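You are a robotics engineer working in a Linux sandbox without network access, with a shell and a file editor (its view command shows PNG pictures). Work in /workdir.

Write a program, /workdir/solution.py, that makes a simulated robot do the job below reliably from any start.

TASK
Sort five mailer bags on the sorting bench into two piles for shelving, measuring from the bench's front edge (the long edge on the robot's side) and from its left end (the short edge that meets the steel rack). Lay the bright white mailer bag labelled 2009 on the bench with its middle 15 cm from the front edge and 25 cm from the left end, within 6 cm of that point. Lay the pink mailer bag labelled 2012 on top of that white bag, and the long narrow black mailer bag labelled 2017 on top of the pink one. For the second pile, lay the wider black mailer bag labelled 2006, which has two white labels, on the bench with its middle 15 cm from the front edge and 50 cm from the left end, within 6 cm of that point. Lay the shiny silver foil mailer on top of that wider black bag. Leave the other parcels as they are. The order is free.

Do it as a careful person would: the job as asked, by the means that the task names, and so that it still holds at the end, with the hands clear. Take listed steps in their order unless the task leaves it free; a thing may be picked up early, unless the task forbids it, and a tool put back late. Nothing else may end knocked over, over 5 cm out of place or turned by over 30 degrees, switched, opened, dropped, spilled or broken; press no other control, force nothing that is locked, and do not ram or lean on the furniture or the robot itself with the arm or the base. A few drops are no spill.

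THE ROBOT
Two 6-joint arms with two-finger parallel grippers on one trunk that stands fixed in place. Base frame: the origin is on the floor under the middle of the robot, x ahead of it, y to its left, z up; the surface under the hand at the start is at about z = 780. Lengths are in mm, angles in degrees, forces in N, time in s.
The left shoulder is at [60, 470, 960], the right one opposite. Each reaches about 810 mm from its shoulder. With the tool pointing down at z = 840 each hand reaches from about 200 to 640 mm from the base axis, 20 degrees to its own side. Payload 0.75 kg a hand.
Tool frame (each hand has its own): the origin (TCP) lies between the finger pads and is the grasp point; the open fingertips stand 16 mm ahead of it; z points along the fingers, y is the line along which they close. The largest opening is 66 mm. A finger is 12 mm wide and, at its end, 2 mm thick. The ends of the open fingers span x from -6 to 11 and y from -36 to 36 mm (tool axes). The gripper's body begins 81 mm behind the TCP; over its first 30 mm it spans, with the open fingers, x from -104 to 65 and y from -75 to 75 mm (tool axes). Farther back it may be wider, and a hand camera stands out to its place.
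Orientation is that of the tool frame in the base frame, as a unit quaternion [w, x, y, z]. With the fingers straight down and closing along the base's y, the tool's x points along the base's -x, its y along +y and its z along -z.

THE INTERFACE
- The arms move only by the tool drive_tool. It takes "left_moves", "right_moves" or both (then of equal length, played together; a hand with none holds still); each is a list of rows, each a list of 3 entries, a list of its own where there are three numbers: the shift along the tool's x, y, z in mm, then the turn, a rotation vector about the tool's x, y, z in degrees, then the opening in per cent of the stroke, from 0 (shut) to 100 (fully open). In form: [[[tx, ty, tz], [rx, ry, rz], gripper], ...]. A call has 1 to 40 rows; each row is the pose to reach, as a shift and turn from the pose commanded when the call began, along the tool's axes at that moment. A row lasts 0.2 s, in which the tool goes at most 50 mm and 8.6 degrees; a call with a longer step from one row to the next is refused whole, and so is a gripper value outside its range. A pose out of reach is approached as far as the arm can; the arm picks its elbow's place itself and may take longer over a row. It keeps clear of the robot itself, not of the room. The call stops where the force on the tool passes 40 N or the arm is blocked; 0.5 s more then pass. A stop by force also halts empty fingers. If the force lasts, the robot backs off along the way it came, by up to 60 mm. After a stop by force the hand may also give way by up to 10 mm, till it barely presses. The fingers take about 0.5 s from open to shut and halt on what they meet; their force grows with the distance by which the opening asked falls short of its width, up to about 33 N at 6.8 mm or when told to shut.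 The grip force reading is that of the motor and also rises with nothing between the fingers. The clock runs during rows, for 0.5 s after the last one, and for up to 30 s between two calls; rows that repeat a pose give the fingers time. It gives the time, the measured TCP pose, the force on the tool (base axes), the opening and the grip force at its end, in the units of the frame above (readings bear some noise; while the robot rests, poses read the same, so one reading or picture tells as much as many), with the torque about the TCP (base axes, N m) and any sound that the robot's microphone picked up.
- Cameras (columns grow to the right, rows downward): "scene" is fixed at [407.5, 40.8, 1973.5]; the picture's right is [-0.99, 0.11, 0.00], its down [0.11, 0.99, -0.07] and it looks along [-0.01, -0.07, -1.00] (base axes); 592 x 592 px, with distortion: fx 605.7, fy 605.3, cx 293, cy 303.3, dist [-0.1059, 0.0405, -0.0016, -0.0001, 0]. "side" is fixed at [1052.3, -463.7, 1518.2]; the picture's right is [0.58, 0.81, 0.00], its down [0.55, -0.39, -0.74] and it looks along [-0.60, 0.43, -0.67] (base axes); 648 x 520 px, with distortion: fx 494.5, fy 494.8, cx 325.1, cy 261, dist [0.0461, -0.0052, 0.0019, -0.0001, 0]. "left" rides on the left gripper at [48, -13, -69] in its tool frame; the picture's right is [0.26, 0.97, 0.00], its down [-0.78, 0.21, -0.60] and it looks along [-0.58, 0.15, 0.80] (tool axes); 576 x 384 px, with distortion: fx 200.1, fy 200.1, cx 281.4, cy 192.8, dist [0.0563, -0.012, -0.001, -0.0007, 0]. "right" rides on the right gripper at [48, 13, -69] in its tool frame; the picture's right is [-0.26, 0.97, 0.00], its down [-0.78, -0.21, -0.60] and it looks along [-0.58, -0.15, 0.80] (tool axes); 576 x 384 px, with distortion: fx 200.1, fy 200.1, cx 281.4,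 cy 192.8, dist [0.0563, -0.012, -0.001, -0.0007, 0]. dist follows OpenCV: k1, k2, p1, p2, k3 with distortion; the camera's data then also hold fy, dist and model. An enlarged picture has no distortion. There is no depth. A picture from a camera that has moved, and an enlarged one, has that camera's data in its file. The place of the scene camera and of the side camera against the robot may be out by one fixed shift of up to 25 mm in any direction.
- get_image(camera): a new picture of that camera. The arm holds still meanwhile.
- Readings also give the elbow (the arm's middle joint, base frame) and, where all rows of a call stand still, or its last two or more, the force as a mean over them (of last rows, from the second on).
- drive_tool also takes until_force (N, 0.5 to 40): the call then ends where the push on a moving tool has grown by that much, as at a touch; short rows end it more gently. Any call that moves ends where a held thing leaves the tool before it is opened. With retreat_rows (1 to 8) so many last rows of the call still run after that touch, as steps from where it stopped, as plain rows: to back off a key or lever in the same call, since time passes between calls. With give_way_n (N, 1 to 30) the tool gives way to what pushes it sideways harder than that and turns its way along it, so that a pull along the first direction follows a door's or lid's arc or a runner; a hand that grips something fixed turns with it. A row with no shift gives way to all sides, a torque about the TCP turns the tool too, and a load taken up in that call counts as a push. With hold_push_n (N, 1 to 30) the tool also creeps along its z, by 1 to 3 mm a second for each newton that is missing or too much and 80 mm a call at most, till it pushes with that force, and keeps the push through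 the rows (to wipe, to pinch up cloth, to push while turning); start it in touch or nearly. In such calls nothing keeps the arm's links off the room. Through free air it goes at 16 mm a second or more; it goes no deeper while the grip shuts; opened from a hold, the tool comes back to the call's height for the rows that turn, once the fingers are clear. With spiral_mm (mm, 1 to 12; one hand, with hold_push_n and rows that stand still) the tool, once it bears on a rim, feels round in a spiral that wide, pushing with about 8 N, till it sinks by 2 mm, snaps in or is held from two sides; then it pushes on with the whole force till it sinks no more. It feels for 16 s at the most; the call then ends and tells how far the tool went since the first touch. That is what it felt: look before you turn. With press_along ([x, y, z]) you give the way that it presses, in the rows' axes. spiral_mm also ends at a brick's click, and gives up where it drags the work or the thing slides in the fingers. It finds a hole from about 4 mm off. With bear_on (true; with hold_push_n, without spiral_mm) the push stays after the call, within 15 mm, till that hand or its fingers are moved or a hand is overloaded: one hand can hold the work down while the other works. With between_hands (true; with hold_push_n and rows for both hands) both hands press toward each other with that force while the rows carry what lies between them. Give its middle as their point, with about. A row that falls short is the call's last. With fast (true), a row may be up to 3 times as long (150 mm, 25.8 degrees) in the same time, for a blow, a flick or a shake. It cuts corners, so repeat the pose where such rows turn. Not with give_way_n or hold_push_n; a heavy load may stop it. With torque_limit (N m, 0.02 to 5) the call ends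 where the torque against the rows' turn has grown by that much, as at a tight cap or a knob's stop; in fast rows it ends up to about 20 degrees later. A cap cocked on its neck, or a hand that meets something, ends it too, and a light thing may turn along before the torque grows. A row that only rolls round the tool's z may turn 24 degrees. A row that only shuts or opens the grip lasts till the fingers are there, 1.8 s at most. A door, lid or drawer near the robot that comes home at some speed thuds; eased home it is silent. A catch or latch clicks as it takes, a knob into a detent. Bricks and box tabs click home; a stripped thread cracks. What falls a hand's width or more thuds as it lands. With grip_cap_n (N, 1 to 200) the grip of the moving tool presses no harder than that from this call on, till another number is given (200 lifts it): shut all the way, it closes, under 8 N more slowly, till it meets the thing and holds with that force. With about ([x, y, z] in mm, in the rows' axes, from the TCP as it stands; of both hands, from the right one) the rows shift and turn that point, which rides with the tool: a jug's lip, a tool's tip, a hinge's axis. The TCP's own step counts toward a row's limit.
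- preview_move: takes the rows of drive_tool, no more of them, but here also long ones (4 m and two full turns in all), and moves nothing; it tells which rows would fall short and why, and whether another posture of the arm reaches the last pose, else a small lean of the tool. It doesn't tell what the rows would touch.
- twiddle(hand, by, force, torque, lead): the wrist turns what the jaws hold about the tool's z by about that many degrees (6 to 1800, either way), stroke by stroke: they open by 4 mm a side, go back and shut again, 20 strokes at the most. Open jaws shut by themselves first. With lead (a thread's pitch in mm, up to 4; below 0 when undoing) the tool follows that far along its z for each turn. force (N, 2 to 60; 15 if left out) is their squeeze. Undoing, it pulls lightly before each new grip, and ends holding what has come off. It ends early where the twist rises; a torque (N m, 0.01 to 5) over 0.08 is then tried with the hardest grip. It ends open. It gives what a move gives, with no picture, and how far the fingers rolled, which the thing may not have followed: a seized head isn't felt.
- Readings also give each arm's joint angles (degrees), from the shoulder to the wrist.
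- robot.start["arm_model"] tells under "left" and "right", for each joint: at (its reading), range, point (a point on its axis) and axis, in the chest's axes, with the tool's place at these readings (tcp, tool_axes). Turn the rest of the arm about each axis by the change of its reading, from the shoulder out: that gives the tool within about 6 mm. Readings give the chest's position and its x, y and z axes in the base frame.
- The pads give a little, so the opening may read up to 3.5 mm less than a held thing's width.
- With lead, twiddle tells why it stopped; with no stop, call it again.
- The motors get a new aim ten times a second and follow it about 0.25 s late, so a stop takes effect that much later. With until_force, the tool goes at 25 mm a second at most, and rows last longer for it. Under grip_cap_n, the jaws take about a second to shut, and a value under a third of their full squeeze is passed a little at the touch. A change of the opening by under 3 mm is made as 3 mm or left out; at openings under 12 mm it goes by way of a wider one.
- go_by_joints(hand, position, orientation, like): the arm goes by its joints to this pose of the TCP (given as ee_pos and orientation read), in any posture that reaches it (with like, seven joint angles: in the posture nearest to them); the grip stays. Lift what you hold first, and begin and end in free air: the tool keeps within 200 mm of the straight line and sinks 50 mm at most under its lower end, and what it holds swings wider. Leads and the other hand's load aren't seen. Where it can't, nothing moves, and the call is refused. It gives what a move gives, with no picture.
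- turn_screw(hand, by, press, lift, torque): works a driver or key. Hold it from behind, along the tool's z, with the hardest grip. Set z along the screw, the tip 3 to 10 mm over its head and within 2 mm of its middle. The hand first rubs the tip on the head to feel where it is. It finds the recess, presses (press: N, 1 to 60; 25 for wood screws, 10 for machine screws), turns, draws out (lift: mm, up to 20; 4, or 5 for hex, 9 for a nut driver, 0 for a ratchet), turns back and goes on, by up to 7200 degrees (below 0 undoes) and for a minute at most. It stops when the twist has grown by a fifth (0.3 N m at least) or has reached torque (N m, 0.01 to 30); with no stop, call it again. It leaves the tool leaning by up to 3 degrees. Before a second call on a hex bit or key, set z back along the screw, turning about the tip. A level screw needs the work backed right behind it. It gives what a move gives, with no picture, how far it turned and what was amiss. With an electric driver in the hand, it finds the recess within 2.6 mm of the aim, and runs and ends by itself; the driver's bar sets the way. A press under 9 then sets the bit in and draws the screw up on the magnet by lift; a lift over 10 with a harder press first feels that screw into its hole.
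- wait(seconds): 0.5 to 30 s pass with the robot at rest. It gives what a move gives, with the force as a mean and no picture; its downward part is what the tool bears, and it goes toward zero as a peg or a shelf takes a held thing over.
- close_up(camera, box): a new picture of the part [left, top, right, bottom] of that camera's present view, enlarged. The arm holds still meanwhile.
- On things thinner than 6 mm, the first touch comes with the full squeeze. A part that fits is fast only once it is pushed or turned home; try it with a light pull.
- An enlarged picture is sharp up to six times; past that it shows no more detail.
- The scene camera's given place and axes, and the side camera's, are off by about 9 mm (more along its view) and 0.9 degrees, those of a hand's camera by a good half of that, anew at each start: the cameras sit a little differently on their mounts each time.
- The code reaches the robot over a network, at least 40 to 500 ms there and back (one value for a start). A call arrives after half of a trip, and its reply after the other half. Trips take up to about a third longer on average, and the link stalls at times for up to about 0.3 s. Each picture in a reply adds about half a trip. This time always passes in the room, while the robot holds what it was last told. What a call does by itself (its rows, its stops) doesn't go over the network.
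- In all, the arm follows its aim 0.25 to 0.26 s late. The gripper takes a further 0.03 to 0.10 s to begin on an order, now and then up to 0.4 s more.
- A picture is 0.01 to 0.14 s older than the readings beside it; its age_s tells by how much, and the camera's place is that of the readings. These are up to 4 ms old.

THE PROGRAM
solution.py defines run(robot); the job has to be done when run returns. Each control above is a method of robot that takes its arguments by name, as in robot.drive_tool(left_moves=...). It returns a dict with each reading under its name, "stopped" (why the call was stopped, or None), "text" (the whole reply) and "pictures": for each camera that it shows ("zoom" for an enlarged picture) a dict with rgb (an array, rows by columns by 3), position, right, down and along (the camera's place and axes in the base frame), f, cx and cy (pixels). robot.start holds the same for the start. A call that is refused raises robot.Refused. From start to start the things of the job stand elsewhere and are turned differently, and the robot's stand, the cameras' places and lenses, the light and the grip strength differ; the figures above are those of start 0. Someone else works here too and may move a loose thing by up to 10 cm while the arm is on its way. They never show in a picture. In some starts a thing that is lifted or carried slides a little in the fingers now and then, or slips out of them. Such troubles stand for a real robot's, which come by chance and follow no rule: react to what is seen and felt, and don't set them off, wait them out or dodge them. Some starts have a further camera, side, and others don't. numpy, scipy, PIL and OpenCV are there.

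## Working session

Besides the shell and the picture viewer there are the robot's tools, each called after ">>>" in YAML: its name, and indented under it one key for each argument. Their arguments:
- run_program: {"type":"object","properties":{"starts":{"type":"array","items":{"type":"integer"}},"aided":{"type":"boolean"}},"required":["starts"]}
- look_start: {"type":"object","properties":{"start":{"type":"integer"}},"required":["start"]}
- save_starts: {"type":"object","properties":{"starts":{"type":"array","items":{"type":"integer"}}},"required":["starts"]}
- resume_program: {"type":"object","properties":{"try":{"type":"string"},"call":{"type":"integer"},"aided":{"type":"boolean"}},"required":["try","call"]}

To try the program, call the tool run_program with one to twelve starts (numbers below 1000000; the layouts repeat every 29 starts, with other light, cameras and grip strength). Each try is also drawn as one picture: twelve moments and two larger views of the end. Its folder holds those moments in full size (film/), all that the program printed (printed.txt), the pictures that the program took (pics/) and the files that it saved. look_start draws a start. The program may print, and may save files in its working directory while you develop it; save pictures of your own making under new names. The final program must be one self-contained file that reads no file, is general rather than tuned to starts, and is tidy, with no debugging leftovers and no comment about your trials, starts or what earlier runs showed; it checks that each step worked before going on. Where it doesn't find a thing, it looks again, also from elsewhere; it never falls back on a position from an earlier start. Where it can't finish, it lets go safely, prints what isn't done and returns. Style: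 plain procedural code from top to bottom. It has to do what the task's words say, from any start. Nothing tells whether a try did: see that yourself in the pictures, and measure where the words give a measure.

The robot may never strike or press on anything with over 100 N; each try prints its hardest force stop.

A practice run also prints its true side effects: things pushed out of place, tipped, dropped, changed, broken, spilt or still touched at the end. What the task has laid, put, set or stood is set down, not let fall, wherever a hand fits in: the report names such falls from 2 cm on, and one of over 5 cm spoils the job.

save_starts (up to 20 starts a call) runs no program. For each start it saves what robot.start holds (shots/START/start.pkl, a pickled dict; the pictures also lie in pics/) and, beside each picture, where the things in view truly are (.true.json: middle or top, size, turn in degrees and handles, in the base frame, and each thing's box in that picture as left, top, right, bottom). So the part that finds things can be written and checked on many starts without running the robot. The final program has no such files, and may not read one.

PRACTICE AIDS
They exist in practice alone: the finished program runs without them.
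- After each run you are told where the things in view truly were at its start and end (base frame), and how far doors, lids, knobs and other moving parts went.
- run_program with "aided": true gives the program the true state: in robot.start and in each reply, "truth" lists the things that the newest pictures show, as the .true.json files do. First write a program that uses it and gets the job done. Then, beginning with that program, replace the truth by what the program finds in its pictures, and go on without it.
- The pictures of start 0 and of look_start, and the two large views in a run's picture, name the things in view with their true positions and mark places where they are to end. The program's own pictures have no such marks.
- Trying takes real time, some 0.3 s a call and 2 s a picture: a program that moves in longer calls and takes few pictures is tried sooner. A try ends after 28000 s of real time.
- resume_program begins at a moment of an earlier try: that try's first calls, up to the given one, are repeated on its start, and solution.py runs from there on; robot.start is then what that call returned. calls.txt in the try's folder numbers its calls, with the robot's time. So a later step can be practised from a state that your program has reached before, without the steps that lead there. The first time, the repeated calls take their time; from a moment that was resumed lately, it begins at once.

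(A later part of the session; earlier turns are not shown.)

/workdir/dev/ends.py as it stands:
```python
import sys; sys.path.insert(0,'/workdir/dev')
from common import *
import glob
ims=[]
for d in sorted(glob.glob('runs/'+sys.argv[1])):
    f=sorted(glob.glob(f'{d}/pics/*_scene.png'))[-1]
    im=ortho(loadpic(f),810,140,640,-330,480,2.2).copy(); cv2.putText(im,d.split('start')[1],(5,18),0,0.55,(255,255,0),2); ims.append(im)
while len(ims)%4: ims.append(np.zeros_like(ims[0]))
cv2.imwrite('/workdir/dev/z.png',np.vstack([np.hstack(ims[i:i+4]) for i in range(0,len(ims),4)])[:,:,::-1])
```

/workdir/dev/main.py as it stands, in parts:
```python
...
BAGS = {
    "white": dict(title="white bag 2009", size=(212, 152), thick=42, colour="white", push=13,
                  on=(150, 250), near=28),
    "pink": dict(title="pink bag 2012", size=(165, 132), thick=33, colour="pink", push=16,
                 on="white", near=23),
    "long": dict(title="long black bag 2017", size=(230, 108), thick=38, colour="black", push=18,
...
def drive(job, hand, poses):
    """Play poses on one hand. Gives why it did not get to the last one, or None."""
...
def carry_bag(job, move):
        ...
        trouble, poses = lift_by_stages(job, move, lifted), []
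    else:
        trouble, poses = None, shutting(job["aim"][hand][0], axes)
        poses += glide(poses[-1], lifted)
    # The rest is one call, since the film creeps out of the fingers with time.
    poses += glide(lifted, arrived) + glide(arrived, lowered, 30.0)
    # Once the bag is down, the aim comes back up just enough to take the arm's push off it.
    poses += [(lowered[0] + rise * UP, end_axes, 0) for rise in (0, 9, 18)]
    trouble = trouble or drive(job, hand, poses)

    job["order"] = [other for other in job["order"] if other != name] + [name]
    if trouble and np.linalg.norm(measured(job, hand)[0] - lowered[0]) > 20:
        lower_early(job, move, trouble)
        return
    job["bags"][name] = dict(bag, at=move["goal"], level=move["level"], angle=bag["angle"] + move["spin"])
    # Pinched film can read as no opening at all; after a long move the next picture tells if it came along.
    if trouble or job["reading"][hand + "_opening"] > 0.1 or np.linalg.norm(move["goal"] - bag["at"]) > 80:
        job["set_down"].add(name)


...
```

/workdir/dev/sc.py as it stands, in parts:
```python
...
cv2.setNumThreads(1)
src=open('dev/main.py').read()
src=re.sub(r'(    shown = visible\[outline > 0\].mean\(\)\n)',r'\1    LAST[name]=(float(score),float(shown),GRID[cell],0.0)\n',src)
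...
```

>>> run_program:
  starts: [1057,1058,1059,1060,1061,1062,1063,1064,1065,1066,1067,1068]

```text
start 1057: the program ran to its end; ended at 295 s after 142 calls; force stops 0; side effects: none; picture: runs/036_start1057/film.png
truly, at the start (base frame, mm): mailer bag middle [622.0, 278.0, 807.0], turned -90.0 degrees; sorting bench front top [365.0, -450.0, 780.0], turned -90.0 degrees; mailer bag middle [608.0, 76.0, 800.0], turned 87.0 degrees; mailer bag middle [613.0, -140.0, 805.0], turned 175.0 degrees; mailer bag middle [379.0, -301.0, 803.0], turned 0.0 degrees; foil mailer middle [601.0, -290.0, 799.0], turned 0.0 degrees; parcel box middle [600.0, -475.0, 815.0], turned -84.0 degrees; parcel box middle [740.0, 680.0, 1179.0], turned -92.0 degrees
truly, at the end (base frame, mm): mailer bag middle [381.0, 151.0, 795.0]; sorting bench front top [365.0, -450.0, 780.0], turned -90.0 degrees; mailer bag middle [406.0, 147.0, 831.0]; mailer bag middle [391.0, 137.0, 865.0]; mailer bag middle [388.0, -98.0, 795.0]; foil mailer middle [384.0, -116.0, 830.0]; parcel box middle [610.0, -615.0, 810.0], turned -94.0 degrees; parcel box middle [600.0, -475.0, 815.0], turned -84.0 degrees
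truly, parts that move: flat kitchen scale tare button slides from 0 (shut) to 2 (open) mm: -0 at the start, -0 to -0 on the way, -0 at the end
Both piles are laid.

start 1058: the program ran to its end; ended at 371 s after 186 calls; force stops 0; side effects: none; picture: runs/036_start1058/film.png
truly, at the start (base frame, mm): mailer bag middle [553.0, 329.0, 807.0], turned -81.0 degrees; sorting bench front top [315.0, -400.0, 780.0], turned -90.0 degrees; mailer bag middle [577.0, 117.0, 800.0], turned 83.0 degrees; mailer bag middle [552.0, -59.0, 805.0], turned 6.0 degrees; mailer bag middle [329.0, -251.0, 803.0], turned 0.0 degrees; foil mailer middle [551.0, -240.0, 799.0], turned 0.0 degrees; parcel box middle [690.0, 730.0, 1179.0], turned -92.0 degrees; parcel box middle [550.0, -425.0, 815.0], turned -84.0 degrees
truly, at the end (base frame, mm): mailer bag middle [331.0, 180.0, 796.0]; sorting bench front top [315.0, -400.0, 780.0], turned -90.0 degrees; mailer bag middle [327.0, 156.0, 832.0]; mailer bag middle [320.0, 155.0, 867.0]; mailer bag middle [338.0, -57.0, 795.0]; foil mailer middle [341.0, -72.0, 828.0]; parcel box middle [560.0, -565.0, 810.0], turned -94.0 degrees; parcel box middle [550.0, -425.0, 815.0], turned -84.0 degrees
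truly, parts that move: flat kitchen scale tare button slides from 0 (shut) to 2 (open) mm: -0 at the start, -0 to -0 on the way, -0 at the end
Both piles are laid.

start 1059: the program ran to its end; ended at 412 s after 199 calls; force stops 0; side effects: none; picture: runs/036_start1059/film.png
truly, at the start (base frame, mm): mailer bag middle [622.0, 278.0, 807.0], turned -90.0 degrees; sorting bench front top [365.0, -450.0, 780.0], turned -90.0 degrees; mailer bag middle [618.0, 68.0, 800.0], turned -90.0 degrees; mailer bag middle [651.0, -137.0, 805.0], turned -174.0 degrees; mailer bag middle [379.0, -301.0, 803.0], turned 0.0 degrees; foil mailer middle [601.0, -290.0, 799.0], turned 0.0 degrees; parcel box middle [740.0, 680.0, 1179.0], turned -92.0 degrees
truly, at the end (base frame, mm): mailer bag middle [380.0, 155.0, 796.0]; sorting bench front top [365.0, -450.0, 780.0], turned -90.0 degrees; mailer bag middle [378.0, 154.0, 834.0]; mailer bag middle [377.0, 145.0, 867.0]; mailer bag middle [381.0, -103.0, 795.0]; foil mailer middle [380.0, -113.0, 831.0]; parcel box middle [610.0, -615.0, 810.0], turned -94.0 degrees; parcel box middle [600.0, -475.0, 815.0], turned -84.0 degrees
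truly, parts that move: flat kitchen scale tare button slides from 0 (shut) to 2 (open) mm: -0 at the start, -0 to -0 on the way, -0 at the end
Both piles are laid.

start 1060: the program ran to its end; ended at 265 s after 128 calls; force stops 0; side effects: none; picture: runs/036_start1060/film.png
truly, at the start (base frame, mm): mailer bag middle [572.0, 278.0, 807.0], turned -90.0 degrees; sorting bench front top [315.0, -450.0, 780.0], turned -90.0 degrees; mailer bag middle [568.0, 68.0, 800.0], turned -90.0 degrees; mailer bag middle [583.0, -126.0, 805.0], turned -172.0 degrees; mailer bag middle [329.0, -301.0, 803.0], turned 0.0 degrees; foil mailer middle [562.0, -282.0, 799.0], turned 1.0 degrees; parcel box middle [690.0, 680.0, 1179.0], turned -92.0 degrees
truly, at the end (base frame, mm): mailer bag middle [327.0, 151.0, 796.0]; sorting bench front top [315.0, -450.0, 780.0], turned -90.0 degrees; mailer bag middle [337.0, 152.0, 834.0]; mailer bag middle [333.0, 144.0, 865.0]; mailer bag middle [323.0, -97.0, 795.0]; foil mailer middle [329.0, -83.0, 831.0]; parcel box middle [560.0, -615.0, 810.0], turned -94.0 degrees; parcel box middle [550.0, -475.0, 815.0], turned -84.0 degrees
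truly, parts that move: flat kitchen scale tare button slides from 0 (shut) to 2 (open) mm: -0 at the start, -0 to -0 on the way, -0 at the end
Both piles are laid.

start 1061: the program ran to its end; ended at 267 s after 127 calls; force stops 0; side effects: none; picture: runs/036_start1061/film.png
truly, at the start (base frame, mm): mailer bag middle [622.0, 301.0, 807.0], turned -91.0 degrees; sorting bench front top [365.0, -450.0, 780.0], turned -90.0 degrees; mailer bag middle [618.0, 68.0, 800.0], turned -90.0 degrees; mailer bag middle [640.0, -113.0, 805.0], turned -177.0 degrees; mailer bag middle [379.0, -301.0, 803.0], turned 0.0 degrees; foil mailer middle [601.0, -290.0, 799.0], turned 0.0 degrees; parcel box middle [740.0, 680.0, 1179.0], turned -92.0 degrees
truly, at the end (base frame, mm): mailer bag middle [385.0, 146.0, 796.0]; sorting bench front top [365.0, -450.0, 780.0], turned -90.0 degrees; mailer bag middle [384.0, 154.0, 832.0]; mailer bag middle [375.0, 164.0, 863.0]; mailer bag middle [389.0, -100.0, 795.0]; foil mailer middle [393.0, -97.0, 830.0]; parcel box middle [610.0, -615.0, 810.0], turned -94.0 degrees; parcel box middle [600.0, -475.0, 815.0], turned -84.0 degrees
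truly, parts that move: flat kitchen scale tare button slides from 0 (shut) to 2 (open) mm: -0 at the start, -0 to -0 on the way, -0 at the end
Both piles are laid.

start 1062: the program ran to its end; ended at 276 s after 127 calls; force stops 0; side effects: none; picture: runs/036_start1062/film.png
truly, at the start (base frame, mm): mailer bag middle [563.0, 319.0, 807.0], turned -94.0 degrees; sorting bench front top [315.0, -400.0, 780.0], turned -90.0 degrees; mailer bag middle [568.0, 118.0, 800.0], turned -90.0 degrees; mailer bag middle [566.0, -74.0, 805.0], turned 0.0 degrees; mailer bag middle [329.0, -251.0, 803.0], turned 0.0 degrees; foil mailer middle [588.0, -208.0, 799.0], turned -2.0 degrees; parcel box middle [550.0, -425.0, 815.0], turned -84.0 degrees
truly, at the end (base frame, mm): mailer bag middle [338.0, 194.0, 796.0]; sorting bench front top [315.0, -400.0, 780.0], turned -90.0 degrees; mailer bag middle [341.0, 200.0, 834.0]; mailer bag middle [329.0, 201.0, 868.0]; mailer bag middle [347.0, -59.0, 795.0]; foil mailer middle [344.0, -41.0, 830.0]; parcel box middle [560.0, -565.0, 810.0], turned -94.0 degrees; parcel box middle [550.0, -425.0, 815.0], turned -84.0 degrees
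truly, parts that move: flat kitchen scale tare button slides from 0 (shut) to 2 (open) mm: -0 at the start, -0 to -0 on the way, -0 at the end
Both piles are laid.

start 1063: the program ran to its end; ended at 274 s after 146 calls; force stops 0; side effects: none; picture: runs/036_start1063/film.png
truly, at the start (base frame, mm): mailer bag middle [618.0, 323.0, 807.0], turned -86.0 degrees; sorting bench front top [365.0, -450.0, 780.0], turned -90.0 degrees; mailer bag middle [630.0, 105.0, 800.0], turned -13.0 degrees; mailer bag middle [650.0, -108.0, 805.0], turned 176.0 degrees; mailer bag middle [379.0, -301.0, 803.0], turned 0.0 degrees; foil mailer middle [601.0, -290.0, 799.0], turned 0.0 degrees; parcel box middle [600.0, -475.0, 815.0], turned -84.0 degrees
truly, at the end (base frame, mm): mailer bag middle [391.0, 136.0, 796.0]; sorting bench front top [365.0, -450.0, 780.0], turned -90.0 degrees; mailer bag middle [398.0, 121.0, 833.0]; mailer bag middle [398.0, 121.0, 865.0]; mailer bag middle [395.0, -107.0, 796.0]; foil mailer middle [394.0, -138.0, 828.0]; parcel box middle [610.0, -615.0, 810.0], turned -94.0 degrees; parcel box middle [600.0, -475.0, 815.0], turned -84.0 degrees
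truly, parts that move: flat kitchen scale tare button slides from 0 (shut) to 2 (open) mm: -0 at the start, -0 to -0 on the way, -0 at the end
Both piles are laid.

start 1064: the program ran to its end; ended at 281 s after 128 calls; force stops 0; side effects: none; picture: runs/036_start1064/film.png
truly, at the start (base frame, mm): mailer bag middle [641.0, 321.0, 807.0], turned -88.0 degrees; sorting bench front top [365.0, -450.0, 780.0], turned -90.0 degrees; mailer bag middle [603.0, 109.0, 800.0], turned -2.0 degrees; mailer bag middle [631.0, -99.0, 805.0], turned -179.0 degrees; mailer bag middle [363.0, -274.0, 803.0], turned 178.0 degrees; foil mailer middle [630.0, -274.0, 799.0], turned 1.0 degrees
truly, at the end (base frame, mm): mailer bag middle [386.0, 158.0, 795.0]; sorting bench front top [365.0, -450.0, 780.0], turned -90.0 degrees; mailer bag middle [380.0, 158.0, 831.0]; mailer bag middle [374.0, 160.0, 864.0]; mailer bag middle [397.0, -98.0, 795.0]; foil mailer middle [374.0, -114.0, 828.0]; parcel box middle [610.0, -615.0, 810.0], turned -94.0 degrees; parcel box middle [600.0, -475.0, 815.0], turned -84.0 degrees
truly, parts that move: flat kitchen scale tare button slides from 0 (shut) to 2 (open) mm: -0 at the start, -0 to -0 on the way, -0 at the end
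Both piles are laid.

start 1065: the program ran to its end; ended at 212 s after 112 calls; force stops 0; side effects: none; picture: runs/036_start1065/film.png
truly, at the start (base frame, mm): mailer bag middle [617.0, 304.0, 807.0], turned -84.0 degrees; sorting bench front top [365.0, -450.0, 780.0], turned -90.0 degrees; mailer bag middle [618.0, 68.0, 800.0], turned -90.0 degrees; mailer bag middle [615.0, -139.0, 805.0], turned -177.0 degrees; mailer bag middle [363.0, -258.0, 803.0], turned -95.0 degrees; foil mailer middle [628.0, -294.0, 799.0], turned -170.0 degrees; parcel box middle [740.0, 680.0, 1179.0], turned -92.0 degrees
truly, at the end (base frame, mm): mailer bag middle [397.0, 152.0, 796.0]; sorting bench front top [365.0, -450.0, 780.0], turned -90.0 degrees; mailer bag middle [414.0, 152.0, 831.0]; mailer bag middle [419.0, 153.0, 860.0]; mailer bag middle [393.0, -108.0, 795.0]; foil mailer middle [400.0, -107.0, 833.0]; parcel box middle [610.0, -615.0, 810.0], turned -94.0 degrees; parcel box middle [600.0, -475.0, 815.0], turned -84.0 degrees
truly, parts that move: flat kitchen scale tare button slides from 0 (shut) to 2 (open) mm: -0 at the start, -0 to -0 on the way, -0 at the end
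Both piles are laid.

start 1066: the program ran to its end; ended at 219 s after 112 calls; force stops 0; side effects: none; picture: runs/036_start1066/film.png
truly, at the start (base frame, mm): mailer bag middle [616.0, 248.0, 807.0], turned -90.0 degrees; sorting bench front top [365.0, -450.0, 780.0], turned -90.0 degrees; mailer bag middle [618.0, 68.0, 800.0], turned -90.0 degrees; mailer bag middle [647.0, -128.0, 805.0], turned -14.0 degrees; mailer bag middle [379.0, -301.0, 803.0], turned 0.0 degrees; foil mailer middle [590.0, -296.0, 799.0], turned -173.0 degrees; parcel box middle [740.0, 680.0, 1179.0], turned -92.0 degrees
truly, at the end (base frame, mm): mailer bag middle [388.0, 142.0, 796.0]; sorting bench front top [365.0, -450.0, 780.0], turned -90.0 degrees; mailer bag middle [387.0, 170.0, 835.0]; mailer bag middle [380.0, 159.0, 869.0]; mailer bag middle [398.0, -92.0, 795.0]; foil mailer middle [430.0, -97.0, 830.0]; parcel box middle [610.0, -615.0, 810.0], turned -94.0 degrees; parcel box middle [600.0, -475.0, 815.0], turned -84.0 degrees
truly, parts that move: flat kitchen scale tare button slides from 0 (shut) to 2 (open) mm: -0 at the start, -0 to -0 on the way, -0 at the end
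Both piles are laid.

start 1067: the program ran to its end; ended at 256 s after 127 calls; force stops 0; side effects: none; picture: runs/036_start1067/film.png
truly, at the start (base frame, mm): mailer bag middle [622.0, 278.0, 807.0], turned -90.0 degrees; sorting bench front top [365.0, -450.0, 780.0], turned -90.0 degrees; mailer bag middle [628.0, 60.0, 800.0], turned 101.0 degrees; mailer bag middle [616.0, -124.0, 805.0], turned 0.0 degrees; mailer bag middle [379.0, -301.0, 803.0], turned 0.0 degrees; foil mailer middle [601.0, -290.0, 799.0], turned 0.0 degrees; parcel box middle [600.0, -475.0, 815.0], turned -84.0 degrees; parcel box middle [740.0, 680.0, 1179.0], turned -92.0 degrees
truly, at the end (base frame, mm): mailer bag middle [374.0, 155.0, 795.0]; sorting bench front top [365.0, -450.0, 780.0], turned -90.0 degrees; mailer bag middle [379.0, 160.0, 829.0]; mailer bag middle [387.0, 176.0, 854.0]; mailer bag middle [389.0, -103.0, 795.0]; foil mailer middle [381.0, -117.0, 829.0]; parcel box middle [610.0, -615.0, 810.0], turned -94.0 degrees; parcel box middle [600.0, -475.0, 815.0], turned -84.0 degrees
truly, parts that move: flat kitchen scale tare button slides from 0 (shut) to 2 (open) mm: -0 at the start, -0 to -0 on the way, -0 at the end
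Both piles are laid.

start 1068: the program ran to its end; ended at 271 s after 142 calls; force stops 0; side effects: none; picture: runs/036_start1068/film.png
truly, at the start (base frame, mm): mailer bag middle [576.0, 367.0, 807.0], turned 81.0 degrees; sorting bench front top [315.0, -400.0, 780.0], turned -90.0 degrees; mailer bag middle [568.0, 118.0, 800.0], turned -90.0 degrees; mailer bag middle [592.0, -67.0, 805.0], turned 174.0 degrees; mailer bag middle [331.0, -198.0, 803.0], turned -7.0 degrees; foil mailer middle [585.0, -222.0, 799.0], turned -175.0 degrees; parcel box middle [690.0, 730.0, 1179.0], turned -92.0 degrees; parcel box middle [550.0, -425.0, 815.0], turned -84.0 degrees
truly, at the end (base frame, mm): mailer bag middle [333.0, 198.0, 795.0]; sorting bench front top [315.0, -400.0, 780.0], turned -90.0 degrees; mailer bag middle [338.0, 190.0, 830.0]; mailer bag middle [335.0, 186.0, 863.0]; mailer bag middle [333.0, -46.0, 796.0]; foil mailer middle [327.0, -47.0, 831.0]; parcel box middle [560.0, -565.0, 810.0], turned -94.0 degrees; parcel box middle [550.0, -425.0, 815.0], turned -84.0 degrees
truly, parts that move: flat kitchen scale tare button slides from 0 (shut) to 2 (open) mm: -0 at the start, -0 to -0 on the way, -0 at the end
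Both piles are laid.
```

```bash
cd /workdir; python3 dev/ends.py '036_*'; ls runs/036_start1059; head -c 2500 runs/036_start1059/calls.txt; echo; for d in runs/036_*; do echo $d $(grep -c "left the tool" $d/calls.txt) $(grep -ci "thud" $d/calls.txt); done
```

```text
calls.txt
film
film.png
pics
printed.txt
solution.py
1 2.1 s drive_tool
2 3.0 s go_by_joints
3 6.2 s drive_tool
4 7.2 s go_by_joints
5 7.4 s get_image
6 8.1 s get_image
7 16.4 s drive_tool
8 17.7 s drive_tool
9 17.9 s close_up
10 19.8 s drive_tool
11 20.0 s close_up
12 24.3 s drive_tool
13 25.3 s go_by_joints
14 30.5 s drive_tool
15 31.9 s drive_tool
16 32.1 s close_up
17 34.0 s drive_tool
18 34.2 s close_up
19 38.5 s drive_tool
20 39.5 s go_by_joints
21 39.7 s get_image
22 40.3 s get_image
23 48.2 s drive_tool
24 49.9 s drive_tool
25 50.2 s get_image
26 56.8 s drive_tool
27 57.9 s drive_tool
28 59.4 s drive_tool
29 60.5 s drive_tool
30 61.7 s drive_tool
31 62.8 s drive_tool
32 64.0 s drive_tool
33 65.3 s drive_tool
34 69.1 s drive_tool
35 70.0 s go_by_joints
36 70.3 s get_image
37 80.3 s drive_tool
38 82.0 s drive_tool
39 83.2 s drive_tool
40 83.5 s get_image
41 86.1 s drive_tool
42 90.8 s drive_tool
43 91.7 s go_by_joints
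44 92.0 s get_image
45 101.0 s drive_tool
46 102.7 s drive_tool
47 103.9 s drive_tool
48 104.1 s get_image
49 109.9 s drive_tool
50 111.1 s drive_tool
51 112.5 s drive_tool
52 113.6 s drive_tool
53 114.8 s drive_tool
54 115.9 s drive_tool
55 117.1 s drive_tool
56 118.4 s drive_tool
57 122.0 s drive_tool
58 122.9 s go_by_joints
59 123.2 s get_image
60 132.2 s drive_tool
61 134.6 s drive_tool
62 135.7 s drive_tool
63 135.9 s get_image
64 142.0 s drive_tool
65 143.6 s drive_tool
66 145.0 s drive_tool
67 147.0 s drive_tool
68 148.2 s drive_tool
69 149.3 s drive_tool
70 150.5 s drive_tool
71 151.8 s drive_tool
72 156.3 s drive_tool
73 157.3 s go_by_joints
74 157.5 s get_image
75 165.9 s drive_tool
76 168.0 s drive_tool
77 169.2 s drive_tool
78 169.4 s get_image
79 172.7 s drive_tool
80 175.2 s drive_tool
81 176.4 s drive_tool
82 177.8 s drive_tool
83 178.9 s drive_tool
84 180.1 s drive_tool
85 181.2 s drive_tool
86 182.4 s drive_tool
87 183.8 s drive_tool
88 187.9 s drive_tool
89 188.9 s go_by_joints
90 189.1 s get_image
91 198.6 s drive_tool
92 200.7 s drive_tool
93 201.8 s drive_tool
94 202.1 s get_image
95 205.3 s drive_tool
96 206.7 s drive_tool
97 209.6 s drive_tool
98 210.8 s drive_tool
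99 212.1 s drive_tool
100 213.3 s drive_tool
101 214.4 s drive_tool
102 215.6 s drive_tool
103 216.8 s drive_tool
104 218.1 s drive_tool
105 222.3 s drive_tool
106 223.2 s go_by_joints
107 223.4 s get_image
108 231.9 s drive_tool
109 234.1 s drive_tool
110 235.3 s drive_tool
111 235.5 s get_image
112 238.8 s drive_tool
113 241.1 s drive_tool
114 242.3 s drive_tool
115 243.7 s drive_tool
116 244.8 s drive_
runs/036_start1057 0 0
runs/036_start1058 0 0
runs/036_start1059 0 0
runs/036_start1060 0 0
runs/036_start1061 0 0
runs/036_start1062 0 0
runs/036_start1063 0 0
runs/036_start1064 0 0
runs/036_start1065 0 0
runs/036_start1066 0 0
runs/036_start1067 0 0
runs/036_start1068 0 0
```

View /workdir/dev/z.png

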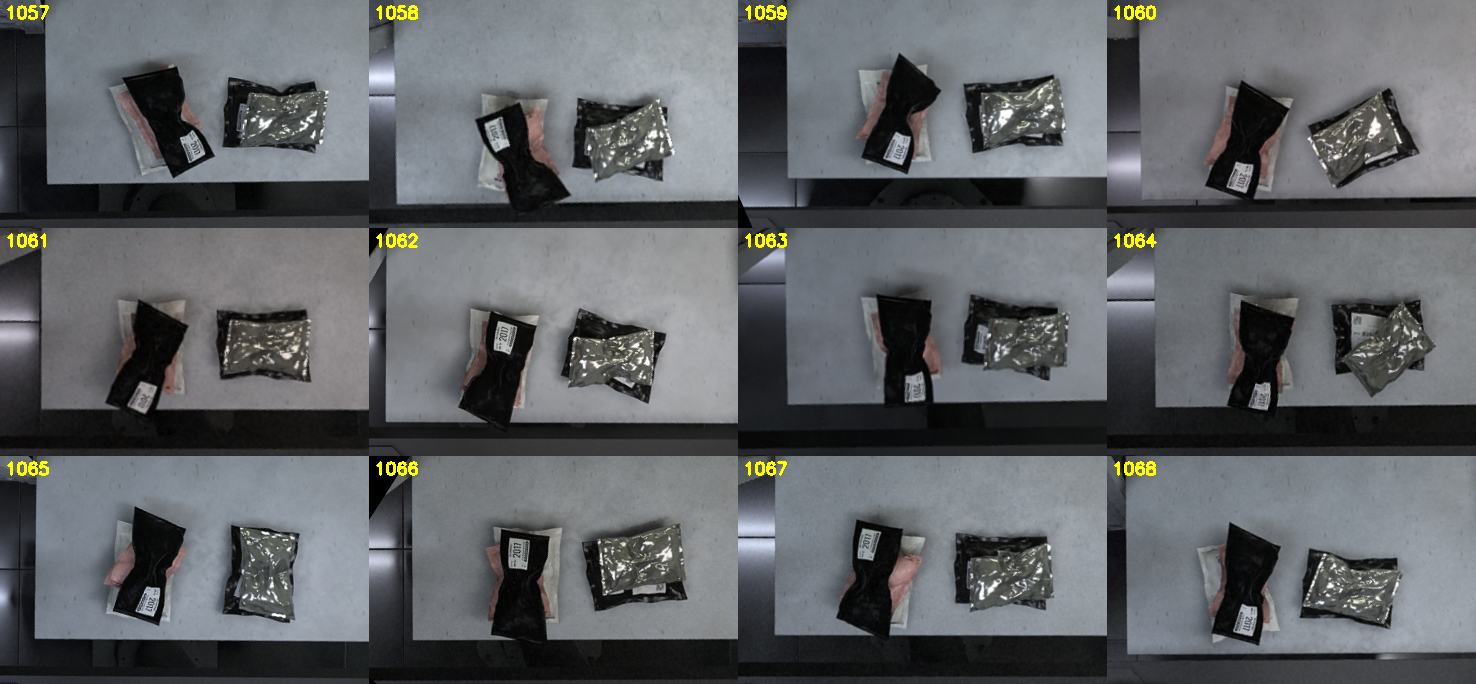

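```bash
cd /workdir; cp dev/main.py dev/main_036.py; grep -h '"ev": "trouble"' runs/035_*/log.jsonl | head -3; python3 - <<'E'
s=open('dev/main.py').read()
old='''    trouble = trouble or drive(job, hand, poses)

'''
new='''    trouble = trouble or drive(job, hand, poses)
    if trouble:
        print(f"A move of the {BAGS[name]['title']} was broken off: {trouble}")

'''
assert s.count(old)==1
open('dev/main.py','w').write(s.replace(old,new))
E
cp dev/main.py solution.py; python3 -c "import ast;ast.parse(open('solution.py').read())"; awk 'length>120' solution.py; md5sum solution.py
cat > dev/fin.py <<'E'
# distances from the printed true end places (paste lines on stdin)
import sys,re,numpy as np
for l in sys.stdin:
    v=[np.array(eval(m)) for m in re.findall(r'\[[^\]]*\]',l)]
    if len(v)<6: continue
    wh,b,pi,lo,wi,fo=v[:6]; c=b[:2]+[-130,850]; d=lambda a,g:np.linalg.norm(a[:2]-g[:2])
    print(l.split()[0],f"wh {d(wh,c+[150,-250]):.0f} pi {d(pi,wh):.0f}/z{pi[2]-780:.0f} lo {d(lo,pi):.0f}/z{lo[2]-780:.0f} wi {d(wi,c+[150,-500]):.0f} fo {d(fo,wi):.0f}/z{fo[2]-780:.0f}")
E
```

```text
{"ev": "trouble", "why": "stopped in row 21 (left hand): the held thing left the tool; the commanded pose is now the measured one"}
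{"ev": "trouble", "why": "stopped in row 12 (right hand): the held thing left the tool; the commanded pose is now the measured one"}
{"ev": "trouble", "why": "stopped in row 11 (right hand): the held thing left the tool; the commanded pose is now the measured one"}
28007c2f5bc0c14ddaf287984503f397  solution.py
```

>>> run_program:
  starts: [1069,1070,1071,1072,1073,1074,1075,1076,1077,1078,1079,1080]

```text
start 1069: the program ran to its end; ended at 290 s after 147 calls; force stops 0; side effects: none; picture: runs/037_start1069/film.png
truly, at the start (base frame, mm): mailer bag middle [615.0, 262.0, 807.0], turned -87.0 degrees; sorting bench front top [365.0, -450.0, 780.0], turned -90.0 degrees; mailer bag middle [618.0, 68.0, 800.0], turned -90.0 degrees; mailer bag middle [613.0, -142.0, 805.0], turned -6.0 degrees; mailer bag middle [379.0, -301.0, 803.0], turned 0.0 degrees; foil mailer middle [601.0, -290.0, 799.0], turned 0.0 degrees; parcel box middle [600.0, -475.0, 815.0], turned -84.0 degrees; parcel box middle [740.0, 680.0, 1179.0], turned -92.0 degrees
truly, at the end (base frame, mm): mailer bag middle [392.0, 151.0, 796.0]; sorting bench front top [365.0, -450.0, 780.0], turned -90.0 degrees; mailer bag middle [386.0, 160.0, 836.0]; mailer bag middle [379.0, 158.0, 868.0]; mailer bag middle [384.0, -99.0, 795.0]; foil mailer middle [405.0, -91.0, 830.0]; parcel box middle [610.0, -615.0, 810.0], turned -94.0 degrees; parcel box middle [600.0, -475.0, 815.0], turned -84.0 degrees
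truly, parts that move: flat kitchen scale tare button slides from 0 (shut) to 2 (open) mm: -0 at the start, -0 to -0 on the way, -0 at the end
A move of the long black bag 2017 was broken off: thin fold
A move of the long black bag 2017 was broken off: thin fold
Both piles are laid.

start 1070: the program ran to its end; ended at 327 s after 168 calls; force stops 0; side effects: none; picture: runs/037_start1070/film.png
truly, at the start (base frame, mm): mailer bag middle [603.0, 294.0, 807.0], turned -99.0 degrees; sorting bench front top [365.0, -450.0, 780.0], turned -90.0 degrees; mailer bag middle [618.0, 68.0, 800.0], turned -90.0 degrees; mailer bag middle [616.0, -124.0, 805.0], turned 0.0 degrees; mailer bag middle [368.0, -298.0, 803.0], turned -173.0 degrees; foil mailer middle [634.0, -272.0, 799.0], turned -175.0 degrees; parcel box middle [740.0, 680.0, 1179.0], turned -92.0 degrees
truly, at the end (base frame, mm): mailer bag middle [384.0, 149.0, 796.0]; sorting bench front top [365.0, -450.0, 780.0], turned -90.0 degrees; mailer bag middle [381.0, 153.0, 833.0]; mailer bag middle [385.0, 161.0, 865.0]; mailer bag middle [384.0, -105.0, 795.0]; foil mailer middle [381.0, -114.0, 830.0]; parcel box middle [610.0, -615.0, 810.0], turned -94.0 degrees; parcel box middle [600.0, -475.0, 815.0], turned -84.0 degrees
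truly, parts that move: flat kitchen scale tare button slides from 0 (shut) to 2 (open) mm: -0 at the start, -0 to -0 on the way, -0 at the end
A move of the pink bag 2012 was broken off: stopped in row 11 (left hand): the held thing left the tool; the commanded pose is now the measured one
A move of the long black bag 2017 was broken off: thin fold
A move of the long black bag 2017 was broken off: thin fold
Both piles are laid.

start 1071: the program ran to its end; ended at 248 s after 127 calls; force stops 0; side effects: none; picture: runs/037_start1071/film.png
truly, at the start (base frame, mm): mailer bag middle [622.0, 278.0, 807.0], turned -90.0 degrees; sorting bench front top [365.0, -450.0, 780.0], turned -90.0 degrees; mailer bag middle [618.0, 68.0, 800.0], turned -90.0 degrees; mailer bag middle [616.0, -124.0, 805.0], turned 0.0 degrees; mailer bag middle [379.0, -301.0, 803.0], turned 0.0 degrees; foil mailer middle [622.0, -286.0, 799.0], turned -172.0 degrees; parcel box middle [740.0, 680.0, 1179.0], turned -92.0 degrees
truly, at the end (base frame, mm): mailer bag middle [390.0, 146.0, 795.0]; sorting bench front top [365.0, -450.0, 780.0], turned -90.0 degrees; mailer bag middle [396.0, 145.0, 833.0]; mailer bag middle [391.0, 161.0, 865.0]; mailer bag middle [390.0, -107.0, 795.0]; foil mailer middle [393.0, -94.0, 831.0]; parcel box middle [610.0, -615.0, 810.0], turned -94.0 degrees; parcel box middle [600.0, -475.0, 815.0], turned -84.0 degrees
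truly, parts that move: flat kitchen scale tare button slides from 0 (shut) to 2 (open) mm: -0 at the start, -0 to -0 on the way, -0 at the end
A move of the long black bag 2017 was broken off: thin fold
Both piles are laid.

start 1072: the program ran to its end; ended at 227 s after 112 calls; force stops 0; side effects: none; picture: runs/037_start1072/film.png
truly, at the start (base frame, mm): mailer bag middle [622.0, 328.0, 807.0], turned -90.0 degrees; sorting bench front top [365.0, -400.0, 780.0], turned -90.0 degrees; mailer bag middle [604.0, 123.0, 800.0], turned 171.0 degrees; mailer bag middle [616.0, -74.0, 805.0], turned 0.0 degrees; mailer bag middle [376.0, -208.0, 803.0], turned 12.0 degrees; foil mailer middle [633.0, -229.0, 799.0], turned -2.0 degrees
truly, at the end (base frame, mm): mailer bag middle [387.0, 201.0, 794.0]; sorting bench front top [365.0, -400.0, 780.0], turned -90.0 degrees; mailer bag middle [385.0, 204.0, 830.0]; mailer bag middle [383.0, 197.0, 861.0]; mailer bag middle [385.0, -41.0, 795.0]; foil mailer middle [378.0, -35.0, 831.0]; parcel box middle [610.0, -565.0, 810.0], turned -94.0 degrees
truly, parts that move: flat kitchen scale tare button slides from 0 (shut) to 2 (open) mm: -0 at the start, -0 to -0 on the way, -0 at the end
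Both piles are laid.

start 1073: the program ran to its end; ended at 358 s after 161 calls; force stops 0; side effects: none; picture: runs/037_start1073/film.png
truly, at the start (base frame, mm): mailer bag middle [625.0, 263.0, 807.0], turned 90.0 degrees; sorting bench front top [365.0, -450.0, 780.0], turned -90.0 degrees; mailer bag middle [618.0, 68.0, 800.0], turned -90.0 degrees; mailer bag middle [665.0, -132.0, 805.0], turned -179.0 degrees; mailer bag middle [379.0, -301.0, 803.0], turned 0.0 degrees; foil mailer middle [599.0, -306.0, 799.0], turned -10.0 degrees; parcel box middle [600.0, -475.0, 815.0], turned -84.0 degrees; parcel box middle [740.0, 680.0, 1179.0], turned -92.0 degrees
truly, at the end (base frame, mm): mailer bag middle [391.0, 144.0, 796.0]; sorting bench front top [365.0, -450.0, 780.0], turned -90.0 degrees; mailer bag middle [371.0, 140.0, 833.0]; mailer bag middle [384.0, 148.0, 866.0]; mailer bag middle [392.0, -99.0, 795.0]; foil mailer middle [393.0, -105.0, 831.0]; parcel box middle [610.0, -615.0, 810.0], turned -94.0 degrees; parcel box middle [600.0, -475.0, 815.0], turned -84.0 degrees
truly, parts that move: flat kitchen scale tare button slides from 0 (shut) to 2 (open) mm: -0 at the start, -0 to -0 on the way, -0 at the end
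A move of the long black bag 2017 was broken off: thin fold
A move of the long black bag 2017 was broken off: thin fold
A move of the long black bag 2017 was broken off: thin fold
Both piles are laid.

start 1074: the program ran to its end; ended at 235 s after 113 calls; force stops 0; side effects: none; picture: runs/037_start1074/film.png
truly, at the start (base frame, mm): mailer bag middle [622.0, 178.0, 807.0], turned -90.0 degrees; sorting bench front top [365.0, -550.0, 780.0], turned -90.0 degrees; mailer bag middle [635.0, -70.0, 800.0], turned -98.0 degrees; mailer bag middle [683.0, -242.0, 805.0], turned 1.0 degrees; mailer bag middle [379.0, -401.0, 803.0], turned 0.0 degrees; foil mailer middle [601.0, -390.0, 799.0], turned 0.0 degrees; parcel box middle [740.0, 580.0, 1179.0], turned -92.0 degrees
truly, at the end (base frame, mm): mailer bag middle [394.0, 67.0, 795.0]; sorting bench front top [365.0, -550.0, 780.0], turned -90.0 degrees; mailer bag middle [393.0, 77.0, 835.0]; mailer bag middle [394.0, 52.0, 864.0]; mailer bag middle [393.0, -215.0, 794.0]; foil mailer middle [394.0, -196.0, 831.0]; parcel box middle [600.0, -575.0, 815.0], turned -84.0 degrees; parcel box middle [610.0, -715.0, 810.0], turned -94.0 degrees
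truly, parts that move: flat kitchen scale tare button slides from 0 (shut) to 2 (open) mm: -0 at the start, -0 to -0 on the way, -0 at the end
A move of the long black bag 2017 was broken off: thin fold
Both piles are laid.

start 1075: the program ran to its end; ended at 424 s after 207 calls; force stops 0; side effects: none; picture: runs/037_start1075/film.png
truly, at the start (base frame, mm): mailer bag middle [580.0, 355.0, 807.0], turned 93.0 degrees; sorting bench front top [315.0, -400.0, 780.0], turned -90.0 degrees; mailer bag middle [568.0, 118.0, 800.0], turned -90.0 degrees; mailer bag middle [553.0, -57.0, 805.0], turned -175.0 degrees; mailer bag middle [329.0, -251.0, 803.0], turned 0.0 degrees; foil mailer middle [585.0, -238.0, 799.0], turned -175.0 degrees; parcel box middle [550.0, -425.0, 815.0], turned -84.0 degrees
truly, at the end (base frame, mm): mailer bag middle [353.0, 201.0, 797.0]; sorting bench front top [315.0, -400.0, 780.0], turned -90.0 degrees; mailer bag middle [356.0, 206.0, 836.0]; mailer bag middle [357.0, 218.0, 868.0]; mailer bag middle [331.0, -56.0, 796.0]; foil mailer middle [343.0, -58.0, 832.0]; parcel box middle [560.0, -565.0, 810.0], turned -94.0 degrees; parcel box middle [550.0, -425.0, 815.0], turned -84.0 degrees
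truly, parts that move: flat kitchen scale tare button slides from 0 (shut) to 2 (open) mm: -0 at the start, -0 to -0 on the way, -0 at the end
A move of the long black bag 2017 was broken off: stopped in row 8 (left hand): the held thing left the tool; the commanded pose is now the measured one
A move of the long black bag 2017 was broken off: thin fold
A move of the long black bag 2017 was broken off: thin fold
A move of the long black bag 2017 was broken off: thin fold
A move of the long black bag 2017 was broken off: thin fold
A move of the long black bag 2017 was broken off: thin fold
A move of the foil mailer was broken off: stopped in row 9 (right hand): the held thing left the tool; the commanded pose is now the measured one
Both piles are laid.

start 1076: the program ran to its end; ended at 303 s after 150 calls; force stops 0; side effects: none; picture: runs/037_start1076/film.png
truly, at the start (base frame, mm): mailer bag middle [622.0, 278.0, 807.0], turned -90.0 degrees; sorting bench front top [365.0, -450.0, 780.0], turned -90.0 degrees; mailer bag middle [633.0, 82.0, 800.0], turned 99.0 degrees; mailer bag middle [616.0, -124.0, 805.0], turned 0.0 degrees; mailer bag middle [379.0, -301.0, 803.0], turned 0.0 degrees; foil mailer middle [602.0, -302.0, 799.0], turned 174.0 degrees; parcel box middle [740.0, 680.0, 1179.0], turned -92.0 degrees
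truly, at the end (base frame, mm): mailer bag middle [380.0, 141.0, 795.0]; sorting bench front top [365.0, -450.0, 780.0], turned -90.0 degrees; mailer bag middle [390.0, 141.0, 833.0]; mailer bag middle [389.0, 155.0, 862.0]; mailer bag middle [385.0, -103.0, 794.0]; foil mailer middle [384.0, -107.0, 830.0]; parcel box middle [610.0, -615.0, 810.0], turned -94.0 degrees; parcel box middle [600.0, -475.0, 815.0], turned -84.0 degrees
A move of the long black bag 2017 was broken off: thin fold
A move of the long black bag 2017 was broken off: thin fold
Both piles are laid.

start 1077: the program ran to its end; ended at 361 s after 157 calls; force stops 0; side effects: none; picture: runs/037_start1077/film.png
truly, at the start (base frame, mm): mailer bag middle [622.0, 278.0, 807.0], turned -90.0 degrees; sorting bench front top [365.0, -450.0, 780.0], turned -90.0 degrees; mailer bag middle [610.0, 75.0, 800.0], turned -90.0 degrees; mailer bag middle [616.0, -124.0, 805.0], turned 0.0 degrees; mailer bag middle [411.0, -315.0, 803.0], turned 180.0 degrees; foil mailer middle [629.0, -270.0, 799.0], turned 177.0 degrees; parcel box middle [740.0, 680.0, 1179.0], turned -92.0 degrees
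truly, at the end (base frame, mm): mailer bag middle [375.0, 157.0, 795.0]; sorting bench front top [365.0, -450.0, 780.0], turned -90.0 degrees; mailer bag middle [377.0, 167.0, 832.0]; mailer bag middle [397.0, 158.0, 862.0]; mailer bag middle [386.0, -96.0, 795.0]; foil mailer middle [400.0, -96.0, 829.0]; parcel box middle [610.0, -615.0, 810.0], turned -94.0 degrees; parcel box middle [600.0, -475.0, 815.0], turned -84.0 degrees
truly, parts that move: flat kitchen scale tare button slides from 0 (shut) to 2 (open) mm: -0 at the start, -0 to -0 on the way, -0 at the end
A move of the long black bag 2017 was broken off: thin fold
Both piles are laid.

start 1078: the program ran to its end; ended at 217 s after 113 calls; force stops 0; side effects: none; picture: runs/037_start1078/film.png
truly, at the start (base frame, mm): mailer bag middle [620.0, 258.0, 807.0], turned -85.0 degrees; sorting bench front top [365.0, -450.0, 780.0], turned -90.0 degrees; mailer bag middle [613.0, 42.0, 800.0], turned 0.0 degrees; mailer bag middle [616.0, -124.0, 805.0], turned 0.0 degrees; mailer bag middle [370.0, -307.0, 803.0], turned 89.0 degrees; foil mailer middle [601.0, -290.0, 799.0], turned 0.0 degrees; parcel box middle [740.0, 680.0, 1179.0], turned -92.0 degrees
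truly, at the end (base frame, mm): mailer bag middle [392.0, 145.0, 796.0]; sorting bench front top [365.0, -450.0, 780.0], turned -90.0 degrees; mailer bag middle [396.0, 144.0, 835.0]; mailer bag middle [389.0, 148.0, 866.0]; mailer bag middle [387.0, -86.0, 795.0]; foil mailer middle [393.0, -80.0, 831.0]; parcel box middle [610.0, -615.0, 810.0], turned -94.0 degrees; parcel box middle [600.0, -475.0, 815.0], turned -84.0 degrees
truly, parts that move: flat kitchen scale tare button slides from 0 (shut) to 2 (open) mm: -0 at the start, -0 to -0 on the way, -0 at the end
Both piles are laid.

start 1079: the program ran to its end; ended at 256 s after 127 calls; force stops 0; side effects: none; picture: runs/037_start1079/film.png
truly, at the start (base frame, mm): mailer bag middle [598.0, 289.0, 807.0], turned 103.0 degrees; sorting bench front top [365.0, -450.0, 780.0], turned -90.0 degrees; mailer bag middle [631.0, 55.0, 800.0], turned 1.0 degrees; mailer bag middle [677.0, -136.0, 805.0], turned -180.0 degrees; mailer bag middle [379.0, -301.0, 803.0], turned 0.0 degrees; foil mailer middle [623.0, -304.0, 799.0], turned 178.0 degrees; parcel box middle [740.0, 680.0, 1179.0], turned -92.0 degrees
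truly, at the end (base frame, mm): mailer bag middle [376.0, 147.0, 796.0]; sorting bench front top [365.0, -450.0, 780.0], turned -90.0 degrees; mailer bag middle [372.0, 145.0, 837.0]; mailer bag middle [373.0, 162.0, 869.0]; mailer bag middle [393.0, -92.0, 795.0]; foil mailer middle [387.0, -94.0, 831.0]; parcel box middle [610.0, -615.0, 810.0], turned -94.0 degrees; parcel box middle [600.0, -475.0, 815.0], turned -84.0 degrees
truly, parts that move: flat kitchen scale tare button slides from 0 (shut) to 2 (open) mm: -0 at the start, -0 to -0 on the way, -0 at the end
A move of the long black bag 2017 was broken off: thin fold
Both piles are laid.

start 1080: the program ran to its end; ended at 253 s after 134 calls; force stops 0; side effects: none; picture: runs/037_start1080/film.png
truly, at the start (base frame, mm): mailer bag middle [562.0, 342.0, 807.0], turned 97.0 degrees; sorting bench front top [315.0, -400.0, 780.0], turned -90.0 degrees; mailer bag middle [580.0, 125.0, 800.0], turned 5.0 degrees; mailer bag middle [566.0, -74.0, 805.0], turned 0.0 degrees; mailer bag middle [329.0, -251.0, 803.0], turned 0.0 degrees; foil mailer middle [542.0, -243.0, 799.0], turned -5.0 degrees; parcel box middle [550.0, -425.0, 815.0], turned -84.0 degrees
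truly, at the end (base frame, mm): mailer bag middle [335.0, 184.0, 796.0]; sorting bench front top [315.0, -400.0, 780.0], turned -90.0 degrees; mailer bag middle [358.0, 164.0, 834.0]; mailer bag middle [345.0, 189.0, 868.0]; mailer bag middle [342.0, -42.0, 795.0]; foil mailer middle [361.0, -42.0, 831.0]; parcel box middle [560.0, -565.0, 810.0], turned -94.0 degrees; parcel box middle [550.0, -425.0, 815.0], turned -84.0 degrees
truly, parts that move: flat kitchen scale tare button slides from 0 (shut) to 2 (open) mm: -0 at the start, -0 to -0 on the way, -0 at the end
A move of the long black bag 2017 was broken off: thin fold
Both piles are laid.
```

```bash
cd /workdir; python3 dev/ends.py '037_*'
```

```text
(no output)
```

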